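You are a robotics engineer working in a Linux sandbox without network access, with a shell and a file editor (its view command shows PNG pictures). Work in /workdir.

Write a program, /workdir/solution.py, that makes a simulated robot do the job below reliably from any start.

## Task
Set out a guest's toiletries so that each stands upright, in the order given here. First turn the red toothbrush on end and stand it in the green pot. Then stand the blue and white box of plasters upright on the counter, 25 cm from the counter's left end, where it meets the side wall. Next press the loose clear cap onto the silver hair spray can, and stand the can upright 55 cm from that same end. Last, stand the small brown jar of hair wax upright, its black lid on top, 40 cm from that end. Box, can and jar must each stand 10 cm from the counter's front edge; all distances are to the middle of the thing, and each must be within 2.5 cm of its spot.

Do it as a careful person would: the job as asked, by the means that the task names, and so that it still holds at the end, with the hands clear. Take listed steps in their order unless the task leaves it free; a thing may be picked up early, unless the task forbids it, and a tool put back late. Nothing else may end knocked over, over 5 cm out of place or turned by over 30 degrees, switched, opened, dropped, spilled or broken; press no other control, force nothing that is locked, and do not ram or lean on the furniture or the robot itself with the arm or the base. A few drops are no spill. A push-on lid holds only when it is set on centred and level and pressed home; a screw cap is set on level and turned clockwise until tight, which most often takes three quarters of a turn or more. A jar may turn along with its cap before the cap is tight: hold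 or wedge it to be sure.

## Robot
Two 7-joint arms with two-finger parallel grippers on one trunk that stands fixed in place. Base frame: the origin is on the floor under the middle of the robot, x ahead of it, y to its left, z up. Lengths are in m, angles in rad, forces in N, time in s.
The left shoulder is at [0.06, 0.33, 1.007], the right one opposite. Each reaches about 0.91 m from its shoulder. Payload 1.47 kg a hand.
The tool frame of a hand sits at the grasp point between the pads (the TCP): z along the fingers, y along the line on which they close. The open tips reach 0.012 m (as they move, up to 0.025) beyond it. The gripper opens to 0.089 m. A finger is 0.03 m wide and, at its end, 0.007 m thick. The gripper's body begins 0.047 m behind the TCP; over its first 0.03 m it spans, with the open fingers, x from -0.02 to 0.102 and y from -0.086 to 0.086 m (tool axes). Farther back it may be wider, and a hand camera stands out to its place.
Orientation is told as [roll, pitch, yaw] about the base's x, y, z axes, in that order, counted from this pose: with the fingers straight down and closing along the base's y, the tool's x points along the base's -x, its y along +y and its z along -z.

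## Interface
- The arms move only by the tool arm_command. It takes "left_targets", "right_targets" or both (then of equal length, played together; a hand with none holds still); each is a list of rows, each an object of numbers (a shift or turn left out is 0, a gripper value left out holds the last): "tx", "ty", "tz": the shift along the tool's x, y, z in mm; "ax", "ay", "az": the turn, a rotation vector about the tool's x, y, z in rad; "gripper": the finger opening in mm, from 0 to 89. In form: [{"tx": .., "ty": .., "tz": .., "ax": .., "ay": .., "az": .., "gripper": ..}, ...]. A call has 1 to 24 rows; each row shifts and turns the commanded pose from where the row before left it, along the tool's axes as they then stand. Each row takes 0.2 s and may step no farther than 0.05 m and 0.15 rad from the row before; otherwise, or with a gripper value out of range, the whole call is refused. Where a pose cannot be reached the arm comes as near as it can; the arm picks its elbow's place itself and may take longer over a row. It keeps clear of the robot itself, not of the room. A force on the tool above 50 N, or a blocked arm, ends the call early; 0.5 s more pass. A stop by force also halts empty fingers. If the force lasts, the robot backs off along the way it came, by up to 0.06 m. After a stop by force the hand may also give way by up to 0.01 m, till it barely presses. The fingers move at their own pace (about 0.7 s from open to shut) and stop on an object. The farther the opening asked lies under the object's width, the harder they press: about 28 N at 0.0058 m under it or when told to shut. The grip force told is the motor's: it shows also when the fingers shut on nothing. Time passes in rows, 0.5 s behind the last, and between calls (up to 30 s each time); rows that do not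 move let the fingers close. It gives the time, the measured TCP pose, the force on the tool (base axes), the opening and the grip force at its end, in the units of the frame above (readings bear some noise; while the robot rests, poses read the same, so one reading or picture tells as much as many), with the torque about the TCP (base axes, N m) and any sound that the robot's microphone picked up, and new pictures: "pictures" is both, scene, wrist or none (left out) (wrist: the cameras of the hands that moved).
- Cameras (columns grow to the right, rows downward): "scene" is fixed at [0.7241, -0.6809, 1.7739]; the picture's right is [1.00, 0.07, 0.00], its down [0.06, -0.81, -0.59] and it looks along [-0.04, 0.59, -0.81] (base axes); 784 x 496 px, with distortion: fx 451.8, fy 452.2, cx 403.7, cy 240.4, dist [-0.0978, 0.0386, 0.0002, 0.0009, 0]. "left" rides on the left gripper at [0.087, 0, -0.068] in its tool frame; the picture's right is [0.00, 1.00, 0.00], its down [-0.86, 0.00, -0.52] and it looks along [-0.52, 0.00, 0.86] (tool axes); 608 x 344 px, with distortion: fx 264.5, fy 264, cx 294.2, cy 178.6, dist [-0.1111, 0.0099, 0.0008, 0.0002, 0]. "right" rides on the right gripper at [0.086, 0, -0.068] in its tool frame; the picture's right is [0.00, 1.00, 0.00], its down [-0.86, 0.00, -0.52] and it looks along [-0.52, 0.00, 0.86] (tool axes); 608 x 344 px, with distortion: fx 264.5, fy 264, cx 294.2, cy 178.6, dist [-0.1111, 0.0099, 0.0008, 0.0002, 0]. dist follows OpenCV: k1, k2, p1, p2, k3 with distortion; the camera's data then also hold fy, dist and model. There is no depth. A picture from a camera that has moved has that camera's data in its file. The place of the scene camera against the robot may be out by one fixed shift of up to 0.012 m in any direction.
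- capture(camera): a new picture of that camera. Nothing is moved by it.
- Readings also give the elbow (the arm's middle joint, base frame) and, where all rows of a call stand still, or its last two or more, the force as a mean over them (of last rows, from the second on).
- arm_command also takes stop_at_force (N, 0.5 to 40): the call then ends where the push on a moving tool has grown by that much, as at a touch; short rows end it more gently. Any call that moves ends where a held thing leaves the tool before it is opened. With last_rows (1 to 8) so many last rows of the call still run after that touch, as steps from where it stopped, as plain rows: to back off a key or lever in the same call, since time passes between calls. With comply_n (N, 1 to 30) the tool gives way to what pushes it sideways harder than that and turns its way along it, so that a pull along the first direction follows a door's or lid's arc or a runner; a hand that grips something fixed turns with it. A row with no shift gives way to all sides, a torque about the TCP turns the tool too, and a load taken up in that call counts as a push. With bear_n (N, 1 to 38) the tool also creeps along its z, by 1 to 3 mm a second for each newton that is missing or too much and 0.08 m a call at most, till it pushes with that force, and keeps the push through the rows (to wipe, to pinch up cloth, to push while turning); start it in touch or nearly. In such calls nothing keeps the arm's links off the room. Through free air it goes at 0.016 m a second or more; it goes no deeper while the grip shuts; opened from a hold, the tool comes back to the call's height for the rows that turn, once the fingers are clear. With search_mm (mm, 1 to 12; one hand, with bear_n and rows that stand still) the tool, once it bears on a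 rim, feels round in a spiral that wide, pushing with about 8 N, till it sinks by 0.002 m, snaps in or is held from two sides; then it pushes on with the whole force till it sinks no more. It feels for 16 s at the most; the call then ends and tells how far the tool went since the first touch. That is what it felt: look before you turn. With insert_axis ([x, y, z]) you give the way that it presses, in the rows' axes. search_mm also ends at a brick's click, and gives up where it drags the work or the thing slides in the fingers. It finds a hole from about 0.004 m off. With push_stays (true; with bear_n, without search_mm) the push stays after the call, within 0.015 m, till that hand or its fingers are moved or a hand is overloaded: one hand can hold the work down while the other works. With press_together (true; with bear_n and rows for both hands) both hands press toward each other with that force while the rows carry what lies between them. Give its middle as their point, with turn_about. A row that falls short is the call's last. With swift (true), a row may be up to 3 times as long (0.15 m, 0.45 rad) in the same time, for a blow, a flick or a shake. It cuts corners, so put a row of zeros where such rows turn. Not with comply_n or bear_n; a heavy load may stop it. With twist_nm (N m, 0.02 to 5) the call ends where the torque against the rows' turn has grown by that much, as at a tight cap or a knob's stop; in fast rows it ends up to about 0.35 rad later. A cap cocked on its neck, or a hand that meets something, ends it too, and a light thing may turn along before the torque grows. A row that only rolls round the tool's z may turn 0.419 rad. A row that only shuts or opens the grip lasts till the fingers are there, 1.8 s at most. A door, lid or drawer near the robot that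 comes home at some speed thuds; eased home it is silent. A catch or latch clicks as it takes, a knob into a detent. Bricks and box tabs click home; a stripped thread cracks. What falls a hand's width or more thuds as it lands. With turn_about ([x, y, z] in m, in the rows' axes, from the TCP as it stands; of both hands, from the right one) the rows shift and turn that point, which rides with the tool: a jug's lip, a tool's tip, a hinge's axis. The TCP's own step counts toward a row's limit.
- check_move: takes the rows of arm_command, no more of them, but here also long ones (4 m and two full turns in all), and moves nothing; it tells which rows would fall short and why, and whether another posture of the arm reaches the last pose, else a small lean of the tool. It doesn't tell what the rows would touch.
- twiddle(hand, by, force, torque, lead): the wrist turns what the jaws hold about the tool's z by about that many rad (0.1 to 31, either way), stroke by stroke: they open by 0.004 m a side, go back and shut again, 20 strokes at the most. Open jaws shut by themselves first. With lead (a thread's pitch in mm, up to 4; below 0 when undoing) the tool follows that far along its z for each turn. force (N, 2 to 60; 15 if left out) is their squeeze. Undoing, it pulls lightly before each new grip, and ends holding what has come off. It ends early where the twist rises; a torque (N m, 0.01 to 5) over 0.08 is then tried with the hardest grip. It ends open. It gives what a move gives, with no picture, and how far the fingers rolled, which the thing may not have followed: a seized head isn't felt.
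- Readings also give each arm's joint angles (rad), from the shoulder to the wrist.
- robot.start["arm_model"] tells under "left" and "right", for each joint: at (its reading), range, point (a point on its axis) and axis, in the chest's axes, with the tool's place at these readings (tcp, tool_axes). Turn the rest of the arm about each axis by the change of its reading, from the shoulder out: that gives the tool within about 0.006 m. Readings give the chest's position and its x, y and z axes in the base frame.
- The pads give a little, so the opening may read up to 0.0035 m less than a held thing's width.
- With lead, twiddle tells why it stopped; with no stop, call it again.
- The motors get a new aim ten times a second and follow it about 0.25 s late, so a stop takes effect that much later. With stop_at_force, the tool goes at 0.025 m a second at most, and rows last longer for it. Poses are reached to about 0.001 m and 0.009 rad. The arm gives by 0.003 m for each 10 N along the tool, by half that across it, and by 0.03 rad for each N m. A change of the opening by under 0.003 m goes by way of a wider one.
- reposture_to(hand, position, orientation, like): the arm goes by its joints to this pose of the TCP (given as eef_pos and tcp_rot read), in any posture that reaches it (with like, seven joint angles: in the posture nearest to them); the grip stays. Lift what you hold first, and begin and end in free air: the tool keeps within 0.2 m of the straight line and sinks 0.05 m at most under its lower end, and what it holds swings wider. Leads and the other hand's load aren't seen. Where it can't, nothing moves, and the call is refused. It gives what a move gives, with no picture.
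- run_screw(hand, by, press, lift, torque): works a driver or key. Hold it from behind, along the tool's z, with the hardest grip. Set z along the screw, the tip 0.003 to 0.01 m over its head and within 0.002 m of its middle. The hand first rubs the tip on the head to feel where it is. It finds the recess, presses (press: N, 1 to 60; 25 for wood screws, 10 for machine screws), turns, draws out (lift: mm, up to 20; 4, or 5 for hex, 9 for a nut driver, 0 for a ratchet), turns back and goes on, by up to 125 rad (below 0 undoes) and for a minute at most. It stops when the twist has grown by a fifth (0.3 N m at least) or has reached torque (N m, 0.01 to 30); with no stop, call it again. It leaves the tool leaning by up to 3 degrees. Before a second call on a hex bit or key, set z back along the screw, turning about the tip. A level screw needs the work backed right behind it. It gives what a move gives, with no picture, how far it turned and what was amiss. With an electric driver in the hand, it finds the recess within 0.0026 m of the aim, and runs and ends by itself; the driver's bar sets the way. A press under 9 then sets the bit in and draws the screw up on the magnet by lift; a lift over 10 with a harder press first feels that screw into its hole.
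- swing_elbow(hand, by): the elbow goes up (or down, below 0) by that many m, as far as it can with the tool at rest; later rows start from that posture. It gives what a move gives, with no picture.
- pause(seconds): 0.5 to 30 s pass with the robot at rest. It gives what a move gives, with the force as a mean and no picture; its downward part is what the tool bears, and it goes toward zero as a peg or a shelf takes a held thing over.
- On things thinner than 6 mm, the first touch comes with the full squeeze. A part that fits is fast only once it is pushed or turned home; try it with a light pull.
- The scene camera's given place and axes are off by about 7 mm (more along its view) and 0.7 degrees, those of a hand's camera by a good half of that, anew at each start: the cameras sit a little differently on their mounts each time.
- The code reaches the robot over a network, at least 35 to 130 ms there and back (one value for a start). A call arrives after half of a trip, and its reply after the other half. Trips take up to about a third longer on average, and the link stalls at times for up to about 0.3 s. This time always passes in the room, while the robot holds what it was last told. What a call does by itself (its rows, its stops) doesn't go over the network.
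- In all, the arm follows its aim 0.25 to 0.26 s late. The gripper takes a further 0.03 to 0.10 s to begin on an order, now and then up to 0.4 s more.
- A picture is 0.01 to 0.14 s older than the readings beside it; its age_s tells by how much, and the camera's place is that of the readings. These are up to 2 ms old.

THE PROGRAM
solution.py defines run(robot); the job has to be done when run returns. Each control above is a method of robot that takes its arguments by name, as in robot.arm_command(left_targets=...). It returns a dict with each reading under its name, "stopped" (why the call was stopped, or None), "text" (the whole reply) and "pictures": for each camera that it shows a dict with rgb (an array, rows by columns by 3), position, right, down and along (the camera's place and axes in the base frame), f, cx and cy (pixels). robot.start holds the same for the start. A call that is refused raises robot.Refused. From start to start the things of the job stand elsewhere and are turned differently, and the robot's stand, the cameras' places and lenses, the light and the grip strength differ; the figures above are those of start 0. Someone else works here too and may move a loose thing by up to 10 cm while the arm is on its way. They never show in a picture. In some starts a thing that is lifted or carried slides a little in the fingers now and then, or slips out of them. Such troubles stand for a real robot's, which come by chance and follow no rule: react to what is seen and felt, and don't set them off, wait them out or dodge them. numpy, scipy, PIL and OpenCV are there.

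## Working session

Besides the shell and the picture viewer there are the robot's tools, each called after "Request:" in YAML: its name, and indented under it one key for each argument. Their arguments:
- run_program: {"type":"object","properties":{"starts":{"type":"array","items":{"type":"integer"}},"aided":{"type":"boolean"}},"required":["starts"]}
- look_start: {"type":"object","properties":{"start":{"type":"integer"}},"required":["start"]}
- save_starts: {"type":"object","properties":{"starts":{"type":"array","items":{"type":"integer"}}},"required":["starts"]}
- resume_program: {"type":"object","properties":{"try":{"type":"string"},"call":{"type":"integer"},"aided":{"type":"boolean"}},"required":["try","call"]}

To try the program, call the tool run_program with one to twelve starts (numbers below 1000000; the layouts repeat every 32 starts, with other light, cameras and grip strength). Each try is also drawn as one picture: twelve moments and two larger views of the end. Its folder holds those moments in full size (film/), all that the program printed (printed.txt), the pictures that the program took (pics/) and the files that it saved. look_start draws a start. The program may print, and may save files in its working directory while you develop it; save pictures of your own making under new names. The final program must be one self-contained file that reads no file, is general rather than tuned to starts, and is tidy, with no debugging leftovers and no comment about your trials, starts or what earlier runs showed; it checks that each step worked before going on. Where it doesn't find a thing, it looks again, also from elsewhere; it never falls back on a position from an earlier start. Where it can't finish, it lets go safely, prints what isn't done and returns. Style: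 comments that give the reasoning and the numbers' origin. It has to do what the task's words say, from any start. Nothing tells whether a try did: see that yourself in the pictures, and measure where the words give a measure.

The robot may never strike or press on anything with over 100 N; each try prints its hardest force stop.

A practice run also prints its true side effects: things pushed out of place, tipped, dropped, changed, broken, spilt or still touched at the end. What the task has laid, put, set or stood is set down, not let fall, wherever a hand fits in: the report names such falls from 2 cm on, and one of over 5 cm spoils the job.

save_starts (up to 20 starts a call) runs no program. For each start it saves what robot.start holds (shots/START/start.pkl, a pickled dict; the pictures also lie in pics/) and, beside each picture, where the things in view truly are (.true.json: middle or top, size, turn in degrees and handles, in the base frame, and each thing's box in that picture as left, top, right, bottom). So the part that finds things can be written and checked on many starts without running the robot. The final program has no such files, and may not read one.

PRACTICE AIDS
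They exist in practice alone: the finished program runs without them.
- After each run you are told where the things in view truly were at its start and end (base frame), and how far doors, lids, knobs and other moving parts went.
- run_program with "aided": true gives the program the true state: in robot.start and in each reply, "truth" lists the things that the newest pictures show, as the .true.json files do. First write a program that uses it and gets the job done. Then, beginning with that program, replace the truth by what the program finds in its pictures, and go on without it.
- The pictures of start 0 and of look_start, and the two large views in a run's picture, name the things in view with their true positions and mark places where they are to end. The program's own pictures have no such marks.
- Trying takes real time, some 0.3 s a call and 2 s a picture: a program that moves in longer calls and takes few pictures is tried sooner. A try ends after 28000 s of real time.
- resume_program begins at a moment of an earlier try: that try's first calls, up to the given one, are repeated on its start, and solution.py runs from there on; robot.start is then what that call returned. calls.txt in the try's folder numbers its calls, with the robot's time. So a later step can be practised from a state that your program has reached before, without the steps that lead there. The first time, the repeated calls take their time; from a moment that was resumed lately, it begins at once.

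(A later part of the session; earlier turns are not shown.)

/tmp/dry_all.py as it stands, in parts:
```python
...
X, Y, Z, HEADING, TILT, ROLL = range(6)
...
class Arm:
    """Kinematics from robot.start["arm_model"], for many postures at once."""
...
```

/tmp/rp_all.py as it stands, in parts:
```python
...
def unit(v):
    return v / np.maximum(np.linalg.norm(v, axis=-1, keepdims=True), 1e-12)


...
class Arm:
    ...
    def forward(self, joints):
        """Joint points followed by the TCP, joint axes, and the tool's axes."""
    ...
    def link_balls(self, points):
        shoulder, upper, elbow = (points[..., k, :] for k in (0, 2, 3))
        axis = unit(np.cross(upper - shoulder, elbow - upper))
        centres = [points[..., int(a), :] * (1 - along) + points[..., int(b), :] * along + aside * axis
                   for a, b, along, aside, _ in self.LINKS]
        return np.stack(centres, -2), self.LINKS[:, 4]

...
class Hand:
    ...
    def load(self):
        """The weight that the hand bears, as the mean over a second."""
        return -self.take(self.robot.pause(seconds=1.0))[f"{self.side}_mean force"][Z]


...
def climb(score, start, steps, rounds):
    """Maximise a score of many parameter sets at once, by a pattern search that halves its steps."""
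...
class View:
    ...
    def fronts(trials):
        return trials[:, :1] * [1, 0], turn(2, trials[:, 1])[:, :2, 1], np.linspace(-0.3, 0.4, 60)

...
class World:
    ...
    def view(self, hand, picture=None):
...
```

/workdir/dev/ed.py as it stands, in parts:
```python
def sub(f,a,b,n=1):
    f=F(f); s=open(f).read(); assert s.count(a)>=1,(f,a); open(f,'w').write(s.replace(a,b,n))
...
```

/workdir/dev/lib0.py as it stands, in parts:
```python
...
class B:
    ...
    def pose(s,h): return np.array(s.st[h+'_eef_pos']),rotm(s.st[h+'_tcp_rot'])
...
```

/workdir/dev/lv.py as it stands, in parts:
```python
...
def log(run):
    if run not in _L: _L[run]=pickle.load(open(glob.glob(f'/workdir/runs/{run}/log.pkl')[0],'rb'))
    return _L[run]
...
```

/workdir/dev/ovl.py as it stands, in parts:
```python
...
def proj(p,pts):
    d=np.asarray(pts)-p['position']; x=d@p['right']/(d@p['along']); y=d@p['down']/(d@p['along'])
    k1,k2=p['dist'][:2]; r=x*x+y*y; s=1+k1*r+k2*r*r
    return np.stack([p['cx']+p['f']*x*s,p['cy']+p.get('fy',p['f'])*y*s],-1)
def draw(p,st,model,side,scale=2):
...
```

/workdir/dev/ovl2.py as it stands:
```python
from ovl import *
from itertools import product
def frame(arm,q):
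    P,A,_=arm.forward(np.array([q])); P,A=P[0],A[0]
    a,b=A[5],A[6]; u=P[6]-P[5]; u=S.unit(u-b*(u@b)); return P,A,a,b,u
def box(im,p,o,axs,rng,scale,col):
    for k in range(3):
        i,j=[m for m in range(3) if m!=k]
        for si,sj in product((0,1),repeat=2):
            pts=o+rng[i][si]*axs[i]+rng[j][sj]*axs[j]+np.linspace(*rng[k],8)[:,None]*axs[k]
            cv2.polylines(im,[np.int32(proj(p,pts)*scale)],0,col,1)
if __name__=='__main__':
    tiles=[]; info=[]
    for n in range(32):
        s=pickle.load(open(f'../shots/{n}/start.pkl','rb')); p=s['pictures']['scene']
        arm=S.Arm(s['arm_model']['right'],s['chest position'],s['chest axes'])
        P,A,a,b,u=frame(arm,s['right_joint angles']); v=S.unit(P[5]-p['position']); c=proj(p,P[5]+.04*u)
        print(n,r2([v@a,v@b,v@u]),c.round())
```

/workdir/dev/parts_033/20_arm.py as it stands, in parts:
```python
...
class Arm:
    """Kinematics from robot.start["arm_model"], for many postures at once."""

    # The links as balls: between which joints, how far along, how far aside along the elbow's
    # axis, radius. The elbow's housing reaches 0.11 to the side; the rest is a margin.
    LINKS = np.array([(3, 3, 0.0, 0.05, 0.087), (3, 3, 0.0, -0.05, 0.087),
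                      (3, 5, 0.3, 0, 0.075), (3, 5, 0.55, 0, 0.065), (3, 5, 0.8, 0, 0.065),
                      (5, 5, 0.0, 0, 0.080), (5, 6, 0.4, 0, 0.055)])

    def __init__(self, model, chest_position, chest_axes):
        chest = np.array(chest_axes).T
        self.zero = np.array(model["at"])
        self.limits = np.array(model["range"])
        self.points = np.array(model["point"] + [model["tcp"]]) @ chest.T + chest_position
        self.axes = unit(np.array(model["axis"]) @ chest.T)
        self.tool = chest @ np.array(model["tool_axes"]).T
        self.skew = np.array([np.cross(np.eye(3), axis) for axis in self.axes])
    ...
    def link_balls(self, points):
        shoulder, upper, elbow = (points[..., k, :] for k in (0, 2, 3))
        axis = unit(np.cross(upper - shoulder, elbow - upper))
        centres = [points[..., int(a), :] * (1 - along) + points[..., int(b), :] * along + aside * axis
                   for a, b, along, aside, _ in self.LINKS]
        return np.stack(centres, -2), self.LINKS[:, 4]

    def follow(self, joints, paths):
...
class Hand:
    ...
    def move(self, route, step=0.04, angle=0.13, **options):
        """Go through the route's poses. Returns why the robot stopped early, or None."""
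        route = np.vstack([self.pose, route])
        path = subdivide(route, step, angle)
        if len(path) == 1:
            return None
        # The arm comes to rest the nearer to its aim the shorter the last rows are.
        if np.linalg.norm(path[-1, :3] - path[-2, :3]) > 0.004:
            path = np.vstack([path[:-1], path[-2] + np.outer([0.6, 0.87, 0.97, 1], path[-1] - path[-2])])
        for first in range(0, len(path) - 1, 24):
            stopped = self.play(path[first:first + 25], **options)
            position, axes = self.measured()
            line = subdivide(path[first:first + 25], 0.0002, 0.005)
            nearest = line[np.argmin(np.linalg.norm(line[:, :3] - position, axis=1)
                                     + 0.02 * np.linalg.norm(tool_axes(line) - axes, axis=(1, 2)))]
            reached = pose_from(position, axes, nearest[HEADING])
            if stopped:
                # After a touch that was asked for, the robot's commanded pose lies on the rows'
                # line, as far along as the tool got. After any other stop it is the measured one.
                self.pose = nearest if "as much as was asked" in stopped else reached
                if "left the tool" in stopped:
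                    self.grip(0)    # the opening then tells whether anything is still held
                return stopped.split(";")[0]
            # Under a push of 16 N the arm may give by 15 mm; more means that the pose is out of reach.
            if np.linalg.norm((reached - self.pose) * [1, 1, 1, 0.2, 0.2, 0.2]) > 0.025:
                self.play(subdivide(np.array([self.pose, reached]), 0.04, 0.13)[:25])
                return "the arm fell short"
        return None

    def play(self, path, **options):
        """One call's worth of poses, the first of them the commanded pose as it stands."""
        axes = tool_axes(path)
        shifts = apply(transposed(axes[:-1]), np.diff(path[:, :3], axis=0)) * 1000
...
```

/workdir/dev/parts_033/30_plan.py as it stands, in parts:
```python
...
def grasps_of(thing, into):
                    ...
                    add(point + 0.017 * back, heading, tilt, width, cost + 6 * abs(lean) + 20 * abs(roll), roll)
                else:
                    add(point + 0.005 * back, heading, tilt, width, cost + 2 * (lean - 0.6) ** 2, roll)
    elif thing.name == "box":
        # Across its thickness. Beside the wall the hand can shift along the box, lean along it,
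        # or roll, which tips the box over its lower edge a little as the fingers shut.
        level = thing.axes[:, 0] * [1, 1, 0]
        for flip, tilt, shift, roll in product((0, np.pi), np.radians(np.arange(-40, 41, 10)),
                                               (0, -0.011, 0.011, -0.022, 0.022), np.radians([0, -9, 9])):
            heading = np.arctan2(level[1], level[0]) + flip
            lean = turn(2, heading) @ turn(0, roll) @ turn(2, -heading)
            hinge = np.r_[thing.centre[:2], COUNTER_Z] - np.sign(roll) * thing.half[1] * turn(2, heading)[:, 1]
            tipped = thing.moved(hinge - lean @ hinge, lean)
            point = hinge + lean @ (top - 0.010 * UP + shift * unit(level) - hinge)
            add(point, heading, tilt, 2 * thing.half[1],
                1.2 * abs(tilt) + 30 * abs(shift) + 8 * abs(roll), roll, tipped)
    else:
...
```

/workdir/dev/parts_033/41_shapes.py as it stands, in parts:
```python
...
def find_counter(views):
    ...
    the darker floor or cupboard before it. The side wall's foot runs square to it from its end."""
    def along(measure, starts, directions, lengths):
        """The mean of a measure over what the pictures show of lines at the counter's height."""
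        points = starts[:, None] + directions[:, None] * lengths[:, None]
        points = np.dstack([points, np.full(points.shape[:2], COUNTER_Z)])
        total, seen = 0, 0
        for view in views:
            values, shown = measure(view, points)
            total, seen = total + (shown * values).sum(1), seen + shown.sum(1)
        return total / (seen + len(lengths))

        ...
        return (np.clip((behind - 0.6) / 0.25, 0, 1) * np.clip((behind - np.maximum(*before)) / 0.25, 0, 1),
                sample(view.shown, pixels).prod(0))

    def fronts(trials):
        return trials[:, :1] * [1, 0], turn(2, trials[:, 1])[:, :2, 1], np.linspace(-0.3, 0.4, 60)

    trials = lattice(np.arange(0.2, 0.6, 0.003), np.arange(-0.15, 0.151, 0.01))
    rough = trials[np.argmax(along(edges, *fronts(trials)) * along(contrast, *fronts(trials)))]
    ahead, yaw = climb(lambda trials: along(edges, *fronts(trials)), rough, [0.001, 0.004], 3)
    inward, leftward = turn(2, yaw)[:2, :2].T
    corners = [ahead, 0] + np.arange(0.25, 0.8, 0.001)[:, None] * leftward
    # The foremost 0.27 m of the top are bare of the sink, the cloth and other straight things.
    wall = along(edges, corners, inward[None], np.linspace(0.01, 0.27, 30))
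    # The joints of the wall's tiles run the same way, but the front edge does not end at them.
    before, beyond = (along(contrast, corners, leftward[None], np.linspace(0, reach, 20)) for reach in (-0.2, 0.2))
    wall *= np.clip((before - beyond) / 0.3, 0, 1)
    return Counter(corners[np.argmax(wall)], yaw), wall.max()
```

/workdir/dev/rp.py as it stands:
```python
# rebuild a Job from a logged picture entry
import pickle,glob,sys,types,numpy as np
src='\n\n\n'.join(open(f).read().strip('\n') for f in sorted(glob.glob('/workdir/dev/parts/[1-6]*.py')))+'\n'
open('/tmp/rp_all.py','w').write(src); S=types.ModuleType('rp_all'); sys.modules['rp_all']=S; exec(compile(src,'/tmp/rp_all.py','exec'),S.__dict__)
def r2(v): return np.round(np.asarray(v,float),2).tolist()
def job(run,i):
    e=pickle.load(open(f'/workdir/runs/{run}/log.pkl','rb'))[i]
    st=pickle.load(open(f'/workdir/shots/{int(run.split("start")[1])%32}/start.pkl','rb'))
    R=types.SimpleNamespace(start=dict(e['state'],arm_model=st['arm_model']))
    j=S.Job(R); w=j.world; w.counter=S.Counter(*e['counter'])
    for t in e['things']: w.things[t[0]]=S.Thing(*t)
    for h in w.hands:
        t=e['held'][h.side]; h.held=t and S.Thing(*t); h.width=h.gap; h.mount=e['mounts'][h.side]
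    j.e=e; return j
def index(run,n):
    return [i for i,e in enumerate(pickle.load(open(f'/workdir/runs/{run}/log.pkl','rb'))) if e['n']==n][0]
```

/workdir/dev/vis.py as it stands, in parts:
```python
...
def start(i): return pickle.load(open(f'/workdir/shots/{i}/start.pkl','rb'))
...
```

Request:
run_program:
  starts: [4]

```text
start 4: the program ran to its end; ended at 13 s after 10 calls; force stops 0; side effects: none; picture: runs/035_start4/film.png
truly, at the start (base frame, m): toothbrush middle [0.574, -0.319, 0.824], turned 39.0 degrees; toothbrush pot top [0.535, -0.159, 0.822], turned 32.0 degrees; box of plasters middle [0.411, 0.365, 0.868], turned -40.0 degrees; short counter top [0.765, 0.27, 0.816], turned -90.0 degrees; hair spray can middle [0.493, 0.071, 0.91], turned -133.0 degrees; hair wax tin middle [0.58, 0.18, 0.85], turned -90.0 degrees; spray button middle [0.493, 0.071, 1.013], slid to -0.0 (shut 0.0, open 0.003); toothbrush pot middle [0.535, -0.159, 0.866], turned 32.0 degrees; wax tin lid middle [0.58, 0.18, 0.88], turned -90.0 degrees; hair spray cap middle [0.58, 0.28, 0.846], turned -90.0 degrees
truly, at the end (base frame, m): toothbrush middle [0.574, -0.319, 0.824], turned 39.0 degrees; toothbrush pot top [0.535, -0.159, 0.822], turned 32.0 degrees; box of plasters middle [0.411, 0.365, 0.868], turned -40.0 degrees; short counter top [0.765, 0.27, 0.816], turned -90.0 degrees; hair spray can middle [0.493, 0.071, 0.91], turned -133.0 degrees; hair wax tin middle [0.58, 0.18, 0.85], turned -90.0 degrees; spray button middle [0.493, 0.071, 1.013], slid to -0.0 (shut 0.0, open 0.003); wax tin lid middle [0.58, 0.18, 0.88], turned -90.0 degrees; hair spray cap middle [0.58, 0.28, 0.846], turned -90.0 degrees
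truly, parts that move: spray button slides from 0 (shut) to 3 (open) mm: -0 at the start, -0 to -0 on the way, -0 at the end
[-0.099, -0.342, -0.223, 1.895, 0.897, 0.436, -0.009] None
[-0.049, -0.405, -0.237, 2.056, 0.831, 1.913, -0.023] None
[-0.089, -0.11, 0.037, 1.843, -0.527, 0.866, 0.002] None
[-0.105, -0.244, 0.126, 1.95, 1.094, 0.794, -0.07] None
[-0.18, -0.319, -0.297, 2.084, 1.225, 0.667, 0.049] None
```

```bash
cd /workdir/dev; export OMP_NUM_THREADS=1 OPENBLAS_NUM_THREADS=1; cat > ovl4.py <<'E'
from ovl2 import *
s=pickle.load(open('../shots/4/start.pkl','rb'))
arm=S.Arm(s['arm_model']['right'],s['chest position'],s['chest axes'])
O=pickle.load(open('../runs/035_start4/out.pkl','rb')); tiles=[]; sc=2
for k,(r,p) in enumerate(O[:4]):
    P,A,a,b,u=frame(arm,r['right_joint angles']); f=-A[4]
    im=cv2.resize(p['rgb'][...,::-1],None,fx=sc,fy=sc,interpolation=cv2.INTER_CUBIC)
    x,y,o=[(a,b,P[5]+.1*u),(a,u,P[5]+.03*b),(u,b,P[5]-.03*a),(a,f,P[5])][k]
    if k==0: o=P[5]+.076*u
    for i in range(-7,8):
        for j in range(-7-(k==3)*10,8):
            col=(0,0,255) if i==0 or j==0 else ((0,200,0) if i>0 and j>0 else (255,100,0))
            cv2.circle(im,tuple(np.int32(proj(p,o+.02*i*x+.02*j*y)*sc).tolist()),2,col,-1)
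    c=np.int32(proj(p,P[5])*sc); x0=max(0,c[0]-400); y0=max(0,c[1]-280)
    tiles.append(im[y0:y0+560,x0:x0+740])
cv2.imwrite('/tmp/v.png',np.vstack([np.hstack(tiles[:2]),np.hstack(tiles[2:])]))
E
python3 ovl4.py
```

```text
(no output)
```

View /tmp/v.png

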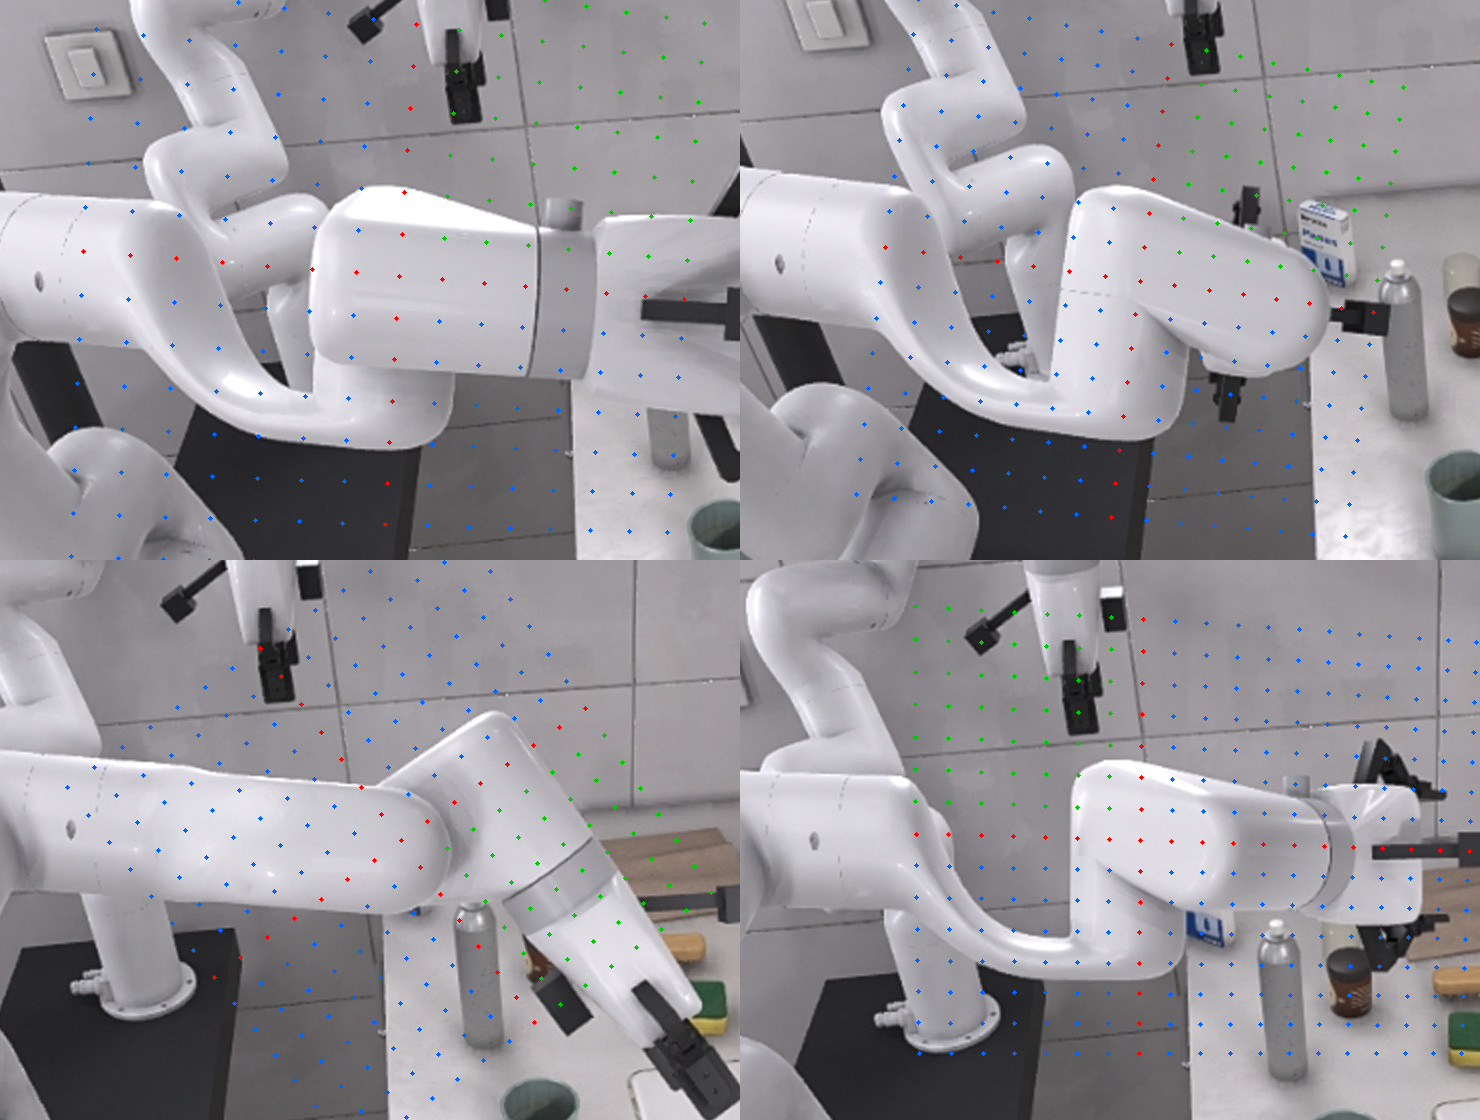

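```bash
cd /workdir/dev; grep -v "fit n=" ../runs/033_start120/log.txt | sed -n 28,62p | cut -c1-190; cat lv.py; export OMP_NUM_THREADS=1; python3 - <<'E'
import pickle,numpy as np
L=pickle.load(open('/workdir/runs/033_start120/log.pkl','rb'))
for i,e in enumerate(L):
    if 42<e['n']<85 and e['cam']=='left': print(i,e['n'],e['state']['left_joint angles'],e['state']['left_eef_pos'],e['state']['left_force'],e['truth']['box of plasters']['centre'],e['truth']['box of plasters']['yaw'])
E
```

```text
[ 36   72.1]   let go brush [593.1, -449.8, 913.6] up [0.04, -0.16, 0.99] x [0.25, -0.95, -0.17] err [1.1, -0.8, -2.4] tilt 80 yaw -76.0
[ 40   83.9]   straightened right [0.53, -0.37, -0.63, 1.97, -0.18, 0.98, -0.05] -> [-0.03, -0.29, -0.18, 1.97, 0.06, 0.96, -0.23] [1.6, -0.1, -1.0, -2.1, 8.0, -2.6]
[ 40   83.9]     view right 14 [0.55, -0.43, 1.16, -0.0, 0.51, -0.0]
[ 41   83.9]       inpot s=0.28 brush [594.8, -449.5, 915.8] up [0.03, -0.15, 0.99] x [-0.0, 0.99, 0.15] err [2.8, -0.5, -0.2] tilt 80 yaw -76.0
[ 42   90.0] plan_pick left box [0.7, 0.46, 0.91, 5.58, 0.0, 0.16] 3.7s
[ 44  100.3]     view left 15 [0.7, 0.46, 1.08, 5.58, 0.0, 0.16]
[ 45  100.3]     view right 16 [0.35, -0.42, 1.21, -1.87, -0.47, 0.0]
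[ 47  102.6]     view left 17 [0.7, 0.46, 0.97, 5.58, 0.0, 0.16]
[ 48  102.6]     view right 18 [0.35, -0.42, 1.21, -1.87, -0.47, 0.0]
[ 51  106.7]    feel 4 True short of aim [-4.9, -0.2, 22.3] F [-0.3, 0.1, 1.1] gap 0.0562
[ 51  106.7] !! TROUBLE the hand met something on its way down to the box
[ 53  109.0] !! find missing {'box'}
[ 54  112.5]     view left 19 [0.48, 0.33, 1.16, 6.28, 0.5, 0.0]
[ 55  112.5]     view left 20 [0.48, 0.33, 1.16, 6.28, 0.5, 0.0]
[ 56  112.5] plan_pick left box [0.7, 0.46, 0.91, 5.58, 0.0, 0.16] 3.5s
[ 58  126.8]     view left 21 [0.7, 0.46, 1.08, 5.58, 0.0, 0.16]
[ 59  126.8]     view right 22 [0.35, -0.42, 1.21, -1.87, -0.47, 0.0]
[ 61  129.2]     view left 23 [0.7, 0.46, 0.97, 5.58, 0.0, 0.16]
[ 62  129.2]     view right 24 [0.35, -0.42, 1.21, -1.87, -0.47, 0.0]
[ 65  133.0]    feel 4 True short of aim [-4.4, 1.5, 22.4] F [-1.0, -0.7, 0.4] gap 0.0562
[ 65  133.0] !! TROUBLE the hand met something on its way down to the box
[ 67  135.3] !! find missing {'box'}
[ 68  138.8]     view left 25 [0.48, 0.33, 1.16, 6.28, 0.5, 0.0]
[ 69  138.8]     view left 26 [0.48, 0.33, 1.16, 6.28, 0.5, 0.0]
[ 70  138.8] plan_pick left box [0.7, 0.46, 0.91, 5.58, 0.0, 0.16] 3.8s
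[ 72  153.0]     view left 27 [0.7, 0.46, 1.08, 5.58, 0.0, 0.16]
[ 73  153.0]     view right 28 [0.35, -0.42, 1.21, -1.87, -0.47, 0.0]
[ 75  155.3]     view left 29 [0.7, 0.46, 0.97, 5.58, 0.0, 0.16]
[ 76  155.3]     view right 30 [0.35, -0.42, 1.21, -1.87, -0.47, 0.0]
[ 79  160.0]    feel 4 False short of aim [-4.0, 1.4, -0.4] F [0.7, -0.6, 0.8] gap 0.0562
[ 79  160.0]     view left 31 [0.7, 0.46, 0.91, 5.58, 0.0, 0.16]
[ 82  162.3]   holding box 0.024 err [-0.8, 0.3, -0.4] tilt 9 yaw -40.0
[ 85  170.4]    feel 6 False short of aim [-4.6, 0.6, -0.5] F [0.1, -0.3, 0.2] gap 0.0234
[ 85  170.4]     view left 32 [0.48, 0.26, 0.93, 4.71, 0.0, 0.0]
[ 86  170.4]     view right 33 [0.35, -0.42, 1.21, -1.87, -0.47, 0.0]
# helpers to view logged pictures of new-style runs
import sys,pickle,numpy as np,cv2
sys.path.insert(0,'/workdir/dev')
from vis import *
_L={}
def log(run):
    if run not in _L: _L[run]=pickle.load(open(glob.glob(f'/workdir/runs/{run}/log.pkl')[0],'rb'))
    return _L[run]
def V(run,i):
    L=log(run); e=L[i]; c=e['cam']; p=dict(e['pic']); p['rgb']=cv2.imdecode(p['png'],1)
    m=(e.get('mounts') or L[-1]['mounts'])[c]
    v=S.View(p,tool(e['state'],c),e['state'][c+'_finger_gap'],m)
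    if 'balls' in e: v.hide(*e['balls']['left' if c=='right' else 'right'])
    v.e=e; v.things={t[0]:S.Thing(*t) for t in e.get('things',[])}
    v.held={s:S.Thing(*t).moved(*tool(e['state'],s)) for s,t in e.get('held',{}).items() if t}
    return v
def sheet(ims,cols,out):
    h,w=ims[0].shape[:2]; ims=[cv2.resize(i,(w,h)) for i in ims]
    while len(ims)%cols: ims.append(np.zeros_like(ims[0]))
    cv2.imwrite(out,np.vstack([np.hstack(ims[k:k+cols]) for k in range(0,len(ims),cols)]))
if __name__=='__main__':
    ims=[]
    for a in sys.argv[1:]:
        run,idx=a.split(':')
        for i in map(int,idx.split(',')):
            v=V(run,i); im=show(v); im[v.shown<.5]=im[v.shown<.5]*.8+[40,0,0]
            for t in v.things.values(): draw(v,t,im,col=(0,200,0))
            for t in v.held.values(): draw(v,t,im,col=(0,255,255))
            cv2.putText(im,f'{run[-9:]} {i} {v.e["cam"]}',(10,20),0,.6,(0,255,255),2); ims.append(im)
    sheet(ims,2,'/tmp/v.png')
15 45 [-0.223, 0.595, 0.115, 0.939, -0.176, 1.499, -0.822] [0.6974, 0.4596, 1.0756] [-0.1, 1.2, 0.3] [0.692, 0.487, 0.868] -40.0
17 48 [-0.243, 0.541, 0.112, 1.319, -0.182, 1.176, -0.782] [0.6968, 0.459, 0.9729] [0.4, 0.0, 0.7] [0.692, 0.487, 0.868] -40.0
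19 55 [-0.281, -0.579, 0.202, 2.19, 0.169, 1.026, -0.131] [0.4787, 0.3305, 1.1603] [0.6, -0.6, 0.3] [0.692, 0.487, 0.868] -40.0
20 56 [-0.281, -0.579, 0.202, 2.19, 0.169, 1.026, -0.131] [0.4787, 0.3305, 1.1603] [0.6, -0.6, 0.3] [0.692, 0.487, 0.868] -40.0
21 59 [-0.225, 0.572, 0.108, 0.979, -0.166, 1.473, -0.831] [0.6959, 0.4599, 1.0752] [-0.6, 0.3, -0.1] [0.692, 0.487, 0.868] -40.0
23 62 [-0.243, 0.534, 0.103, 1.339, -0.171, 1.155, -0.794] [0.6963, 0.46, 0.9706] [-0.4, 0.6, -0.6] [0.692, 0.487, 0.868] -40.0
25 69 [-0.272, -0.581, 0.199, 2.192, 0.164, 1.023, -0.122] [0.4788, 0.3292, 1.1603] [0.1, -0.2, 0.2] [0.692, 0.487, 0.868] -40.0
26 70 [-0.272, -0.581, 0.199, 2.192, 0.164, 1.023, -0.122] [0.4788, 0.3292, 1.1603] [0.1, -0.2, 0.2] [0.692, 0.487, 0.868] -40.0
27 73 [-0.22, 0.578, 0.101, 0.969, -0.161, 1.48, -0.826] [0.6964, 0.4595, 1.0758] [-0.8, -0.1, -1.1] [0.692, 0.487, 0.868] -40.0
29 76 [-0.237, 0.532, 0.098, 1.337, -0.166, 1.159, -0.792] [0.6958, 0.4597, 0.972] [-0.5, 0.1, -0.1] [0.692, 0.487, 0.868] -40.0
31 80 [-0.244, 0.562, 0.091, 1.454, -0.176, 1.011, -0.785] [0.6947, 0.4626, 0.9145] [0.7, -0.6, 0.8] [0.691, 0.486, 0.869] -40.0
```

```bash
cd /workdir/dev; python3 - <<'E'
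import glob,re,numpy as np
allv=[]
for f in sorted(glob.glob('../runs/028*/log.txt')+glob.glob('../runs/03[0-3]*/log.txt')):
    v=[[float(x) for x in re.findall(r'-?\d+\.\d+',l.split('aim')[1])[:3]] for l in open(f) if 'False short of aim' in l]
    if not v: continue
    n=np.linalg.norm(v,axis=1); allv+=list(n)
    st=[l.split('straightened')[1].split()[0][0]+l[l.rfind('['):].strip() for l in open(f) if 'straightened' in l]
    if n.max()>2.2: print(f.split('/')[2],np.round(n,1),st)
print(np.percentile(allv,[50,75,90,97,100]))
E
```

```text
028_start101 [0.9 1.5 2.7 3.  3.9 1.8 1.7 3.8 2.8] ['l[-0.9, 0.8, 0.3, 2.5, -2.2, 2.7]']
028_start103 [0.6 1.6 2.9 2.6 3.3 2.8 2.8 3.5 3. ] ['r[-0.0, -0.1, 0.3, -2.6, 1.0, -1.8]', 'l[-0.7, -0.2, -0.3, -7.6, 2.0, 0.0]']
028_start104 [0.6 1.3 1.5 3.  1.8 2.2 1.2 1.7 2.  2.2] ['l[-0.4, 0.5, 0.3, -1.8, 1.0, -2.6]', 'r[0.1, 1.8, 0.3, -5.1, -1.0, 0.9]', 'r[1.5, 0.9, -1.7, -2.6, 3.0, -1.8]', 'r[0.1, 1.4, -0.1, 3.0, -3.0, 2.6]']
028_start105 [0.6 1.6 2.8 3.1 2.  1.  1.5 2.  1.8] ['r[1.0, -0.7, -0.7, -2.6, 3.0, 1.8]', 'l[0.2, -0.3, 1.3, 2.5, -1.0, 3.5]']
028_start106 [1.1 1.1 1.8 0.9 2.4 1.9 2.4 3.1 3.2] ['l[0.2, -0.5, 1.2, -0.4, 0.0, 0.0]', 'r[-0.2, 0.6, -0.6, -0.6, 1.5, 1.8]']
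028_start107 [2.2 1.4 1.6 1.5 3.3 3.6 3.4 2.3 2.6] ['l[-0.7, -0.1, 0.5, -4.3, 4.8, 0.0]']
028_start109 [1.5 1.1 1.9 1.4 1.8 2.2 0.7 2.  1.8] ['l[-0.4, 1.0, -0.7, -1.2, -1.0, 4.4]', 'l[-0.2, 0.0, -0.1, 1.3, 1.0, 5.3]']
028_start110 [0.6 1.2 1.7 2.9 2.6 3.  2.2 3.2 3.5 2.8] []
028_start111 [1.1 0.4 1.2 1.2 1.6 2.3 1.6 1.6 0.9] []
033_start112 [1.3 1.2 0.7 3.3 2.3 2.1 1.8 1.  3.  2.6] []
033_start113 [1.8 1.3 1.5 1.8 1.6 1.4 1.6 2.5 1.5] ['l[1.0, 0.1, 0.0, -3.6, -1.0, 0.0]']
033_start115 [0.9 0.3 2.2 4.3 2.7 1.4 2.3 3.5 2.7] ['l[-0.7, -0.2, 0.2, 1.6, 1.0, 0.0]', 'l[-0.8, 1.4, 2.1, -1.7, 10.1, 6.3]']
033_start117 [1.9 1.4 3.4 4.6 5.4 3.6 3.5 4.1 4.1] ['l[0.8, -0.3, -0.5, -0.5, -4.0, -1.8]', 'r[-0.6, 1.8, 0.1, -1.8, 1.0, -2.6]']
033_start118 [1.3 0.7 1.6 1.5 1.4 2.4 1.4 1.3 0.5] ['l[0.2, -0.5, 0.4, -6.0, 6.5, -3.6]']
033_start120 [1.2 1.3 4.3 4.7 3.7 2.6 2.6 3.6 3.1] ['l[-0.4, -0.3, -0.4, -4.5, -1.0, -1.8]', 'r[1.6, -0.1, -1.0, -2.1, 8.0, -2.6]', 'l[-4.4, -0.2, 0.1, 6.2, 1.8, -1.8]']
033_start121 [1.1 0.8 1.5 1.4 1.1 2.8 2.1 0.8 1.3] ['l[-0.2, -0.1, 0.1, 0.6, -1.0, -1.8]']
033_start122 [1.3 1.6 2.6 1.9 2.6 1.4 2.1 1.9 2.1] ['l[0.6, -0.5, 0.7, -2.7, 2.0, 3.5]']
[1.55241747 2.35026973 3.22912784 3.98259051 5.36190265]
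```

```bash
cd /workdir/dev; export OMP_NUM_THREADS=1 OPENBLAS_NUM_THREADS=1; cat ed.py; cat dry.py; python3 - <<'E'
from ed import *
sub(20,'''    # The links as balls: between which joints, how far along, how far aside along the elbow's
    # axis, radius. The elbow's housing reaches 0.11 to the side; the rest is a margin.
    LINKS = np.array([(3, 3, 0.0, 0.05, 0.087), (3, 3, 0.0, -0.05, 0.087),
                      (3, 5, 0.3, 0, 0.075), (3, 5, 0.55, 0, 0.065), (3, 5, 0.8, 0, 0.065),
                      (5, 5, 0.0, 0, 0.080), (5, 6, 0.4, 0, 0.055)])
''','''    # The links as balls: between which joints, how far along, how far aside along the elbow's axis
    # and outward along the wrist's, radius. The elbow's housing reaches 0.11 to the side, and the
    # forearm bows out by 0.09 to carry the wrist; the rest is a margin.
    LINKS = np.array([(3, 3, 0.0, 0.05, 0, 0.087), (3, 3, 0.0, -0.05, 0, 0.087),
                      (3, 5, 0.3, 0, 0, 0.075), (3, 5, 0.55, 0, 0, 0.065), (3, 5, 0.78, 0, 0.03, 0.075),
                      (5, 5, 0.0, 0, 0.045, 0.062), (5, 5, 0.0, 0, 0, 0.070),
                      (5, 6, 0.4, 0, 0, 0.055), (6, 7, -0.65, 0, 0, 0.062)])
''')
sub(20,'''        shoulder, upper, elbow = (points[..., k, :] for k in (0, 2, 3))
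        axis = unit(np.cross(upper - shoulder, elbow - upper))
        centres = [points[..., int(a), :] * (1 - along) + points[..., int(b), :] * along + aside * axis
                   for a, b, along, aside, _ in self.LINKS]
        return np.stack(centres, -2), self.LINKS[:, 4]
''','''        shoulder, upper, elbow, wrist, flange, tcp = (points[..., k, :] for k in (0, 2, 3, 5, 6, 7))
        elbow_axis = unit(np.cross(upper - shoulder, elbow - upper))
        wrist_axis = unit(np.cross(flange - wrist, tcp - flange)) * np.sign(self.points[0, Y])
        centres = [points[..., int(a), :] * (1 - along) + points[..., int(b), :] * along
                   + aside * elbow_axis + outward * wrist_axis for a, b, along, aside, outward, _ in self.LINKS]
        return np.stack(centres, -2), self.LINKS[:, 5]
''')
sub(20,'''                return "the arm fell short"
        return None
''','''                return "the arm fell short"
        if not options:
            # Rows are relative, and over long ways their errors add up to several millimetres.
            self.pose = np.r_[position, self.pose[HEADING:]]
        return None
''')
sub(41,'''    def along(measure, starts, directions, lengths):''','''    def along(measure, starts, directions, lengths, views=views):''')
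sub(41,'''    ahead, yaw = climb(lambda trials: along(edges, *fronts(trials)), rough, [0.001, 0.004], 3)
''','''    # From in front, the lower edge of the top's face shows too, and would draw the line askew.
    above = [view for view in views if view.position[X] > rough[0] + 0.05] or views
    ahead, yaw = climb(lambda trials: along(edges, *fronts(trials), above), rough, [0.001, 0.004], 3)
''')
sub(30,'''np.radians([0, -9, 9])):''','''np.radians([0, -5, 5, -9, 9])):''')
E
python3 - <<'E'
import sys; sys.path.insert(0,'/workdir/dev')
from ovl import *
s=pickle.load(open('../shots/4/start.pkl','rb'))
O=pickle.load(open('../runs/035_start4/out.pkl','rb')); t=[]
for r,p in O[:4]:
    r=dict(r); r['chest position']=s['chest position']; r['chest axes']=s['chest axes']
    t.append(draw(p,r,s['arm_model'],'right',1.5)[:460,:700])
cv2.imwrite('/tmp/v.png',np.vstack([np.hstack(t[:2]),np.hstack(t[2:])]))
arm=S.Arm(s['arm_model']['left'],s['chest position'],s['chest axes'])
c,r=arm.link_balls(arm.forward(np.array([[-0.061, -0.457, -0.11, 1.864, 0.41, 1.806, 1.478]]))[0][0]); print(np.round(.48-c[:,1]-r,3))
E
```

```text
def sub(f,a,b,n=1):
    f=F(f); s=open(f).read(); assert s.count(a)>=1,(f,a); open(f,'w').write(s.replace(a,b,n))
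def cut(f,a,b,new):
    f=F(f); s=open(f).read(); i=s.index(a); j=s.index(b,i) if b else len(s); open(f,'w').write(s[:i]+new+s[j:])
def F(f):
    import glob
    return glob.glob(f'/workdir/dev/parts/{f}_*.py')[0] if isinstance(f,int) else f
# kinematic stand-in for the robot: checks plans on the saved starts (no perception)
import pickle,json,sys,glob,types,time,numpy as np
from scipy.spatial.transform import Rotation as Rot
src='\n\n\n'.join(open(f).read().strip('\n') for f in sorted(glob.glob('/workdir/dev/parts/[1-6]*.py')))+'\n'
open('/tmp/dry_all.py','w').write(src); S=types.ModuleType('dry_all'); sys.modules['dry_all']=S; exec(compile(src,'/tmp/dry_all.py','exec'),S.__dict__)
NAMES={'brush':'toothbrush','pot':'toothbrush pot','box':'box of plasters','can':'hair spray can','cap':'hair spray cap','jar':'hair wax tin'}
def r2(v): return np.round(np.asarray(v,float),2).tolist()
class Fake:
    class Refused(Exception):pass
    def __init__(s,i):
        s.start=pickle.load(open(f'/workdir/shots/{i}/start.pkl','rb')); T={}
        for c in ['scene','left','right']:
            for t in json.load(open(f'/workdir/shots/{i}/pics/000_{c}.true.json'))['things']:
                if 'centre' not in t and t['name']=='toothbrush pot': t=dict(t,centre=t['top'],yaw=0)
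                T.setdefault(t['name'],t)
        j=T['hair wax tin']['centre']; T.setdefault('hair spray cap',dict(name='hair spray cap',centre=[j[0],j[1]+.1,.846],yaw=0))
        s.st={k:v for k,v in s.start.items() if k not in('pictures','truth')}; s.st.update(text='',stopped=None)
        s.arm={h:S.Arm(s.start['arm_model'][h],[0,0,1.007],np.eye(3)) for h in('left','right')}
        c=T['short counter']['top']; s.counter=S.Counter(np.array([c[0]-.385,c[1]+.31]),0.0); s.things={}; s.rows=0; s.out=[]; s.w=0; s.heavy=0
        for n,N in NAMES.items():
            c=np.array(T[N]['centre']); yaw=np.radians(T[N].get('yaw',0))
            s.things[n]=S.resting(n,S.turn(2,yaw)@S.turn(1,np.pi/2)).moved(c*[1,1,0],np.eye(3)) if n=='brush' else S.standing(n,c,yaw if n=='box' else 0)
    def arm_command(s,left_targets=None,right_targets=None,**k):
        h='left' if left_targets else 'right'; rows=left_targets or right_targets; s.rows+=len(rows)
        p=np.array(s.st[h+'_eef_pos']);R=Rot.from_euler('xyz',s.st[h+'_tcp_rot']).as_matrix()@np.diag([-1.,1,-1]); path=[]
        for r in rows:
            d=np.array([r.get(k,0) for k in('tx','ty','tz')])/1000;a=np.array([r.get(k,0) for k in('ax','ay','az')])
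            assert np.linalg.norm(d)<=0.05 and np.linalg.norm(a)<=0.15,(d,a)
            p=p+R@d;R=R@Rot.from_rotvec(a).as_matrix(); path.append(S.pose_from(p,R,0))
            if 'gripper' in r: s.st[h+'_finger_gap']=r['gripper']/1000 or s.w
        Q=s.arm[h].follow(np.array(s.st[h+'_joint angles']),np.array([path]))[0][0]; q=Q[-1]
        if h=='left':
            P,A,_=s.arm[h].forward(Q); a=A[:,3,1]; s.nl=getattr(s,'nl',0)+1
            if s.nl>1: s.cl=min(getattr(s,'cl',1),(s.counter.corner[1]-(P[:,3,1]+.11*a+.048*np.sqrt(1-a*a))).min())
        s.st[h+'_joint angles']=q;s.st[h+'_eef_pos']=p;s.st[h+'_tcp_rot']=Rot.from_matrix(R@np.diag([-1.,1,-1])).as_euler('xyz')
        return dict(s.st)
    def reposture_to(s,hand,position,orientation,like):
        q=np.array(like); s.out.append('UNBEND' if s.st[hand+'_joint angles'][5]<0 else 'tuck')
        R=Rot.from_euler('xyz',orientation).as_matrix()@np.diag([-1.,1,-1]); s.st[hand+'_joint angles']=s.arm[hand].follow(q,np.array([[S.pose_from(position,R,0)]*4]))[0][0,-1]
        return dict(s.st)
    def pause(s,**k):
        f=[0,0,-1.8]
        return dict(s.st,**{'left_mean force':f,'right_mean force':f})
def patch():
    W,J,H=S.World,S.Job,S.Hand
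    W.view=lambda w,h,p=None:None; W.look=lambda w,h,e=None:(e=="pot" and h.pose[2]>1.03 and w.watch(w.other(h),e) or None,None); W.track=lambda w,v,e=None:set(w.things)
    S.find_counter=lambda v:(F.counter,1); S.fit_in_hand=lambda v,held,tool:held
    def find(w,v,names):
        for n in names:
            if n not in w.things: w.things[n]=F.things[n]
            w.missing.discard(n)
        return not w.missing
    W.find=find
    def feel(h,pose,force,step=0.004):
        if force in(4,6): h.move([pose]); return False
        h.move([S.raised(pose,{2:0.008,S.TOUCH:0.03,3:0.027}.get(force,0.02))]); return True
    H.feel=feel
    co=J.close_on
    def close_on(j,hand,thing,pose,grasp): F.w=grasp.width; F.out.append(f'{hand.side[0]}:{thing.name}{r2(pose[3:])}'); return co(j,hand,thing,pose,grasp)
    J.close_on=close_on
    tr=W.travel
    def travel(w,h,g,c):
        r=tr(w,h,g,c)
        if not r: F.out.append(f'NOTRAVEL {h.side} {r2(g[0])}')
        return r
    W.travel=travel
patch()
def go(i,change=None):
    global F
    F=Fake(i); t=time.time()
    if change: change(F)
    import io,contextlib; b=io.StringIO()
    with contextlib.redirect_stdout(b): S.run(F)
    txt=b.getvalue().strip().replace('\n',' | '); ok='Done:' in txt
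    return ok,f"{i} {'ok' if ok else 'FAIL'} rows {F.rows} elbow {F.cl:.3f} {time.time()-t:.0f}s {' '.join(F.out)} {txt.split('Done:')[0].split('Not done')[0]}"
if __name__=='__main__':
    for i in map(int,sys.argv[1:]): print(go(i)[1],flush=True)
[ 0.013  0.112  0.057  0.052  0.002 -0.011  0.021  0.051  0.024]
```

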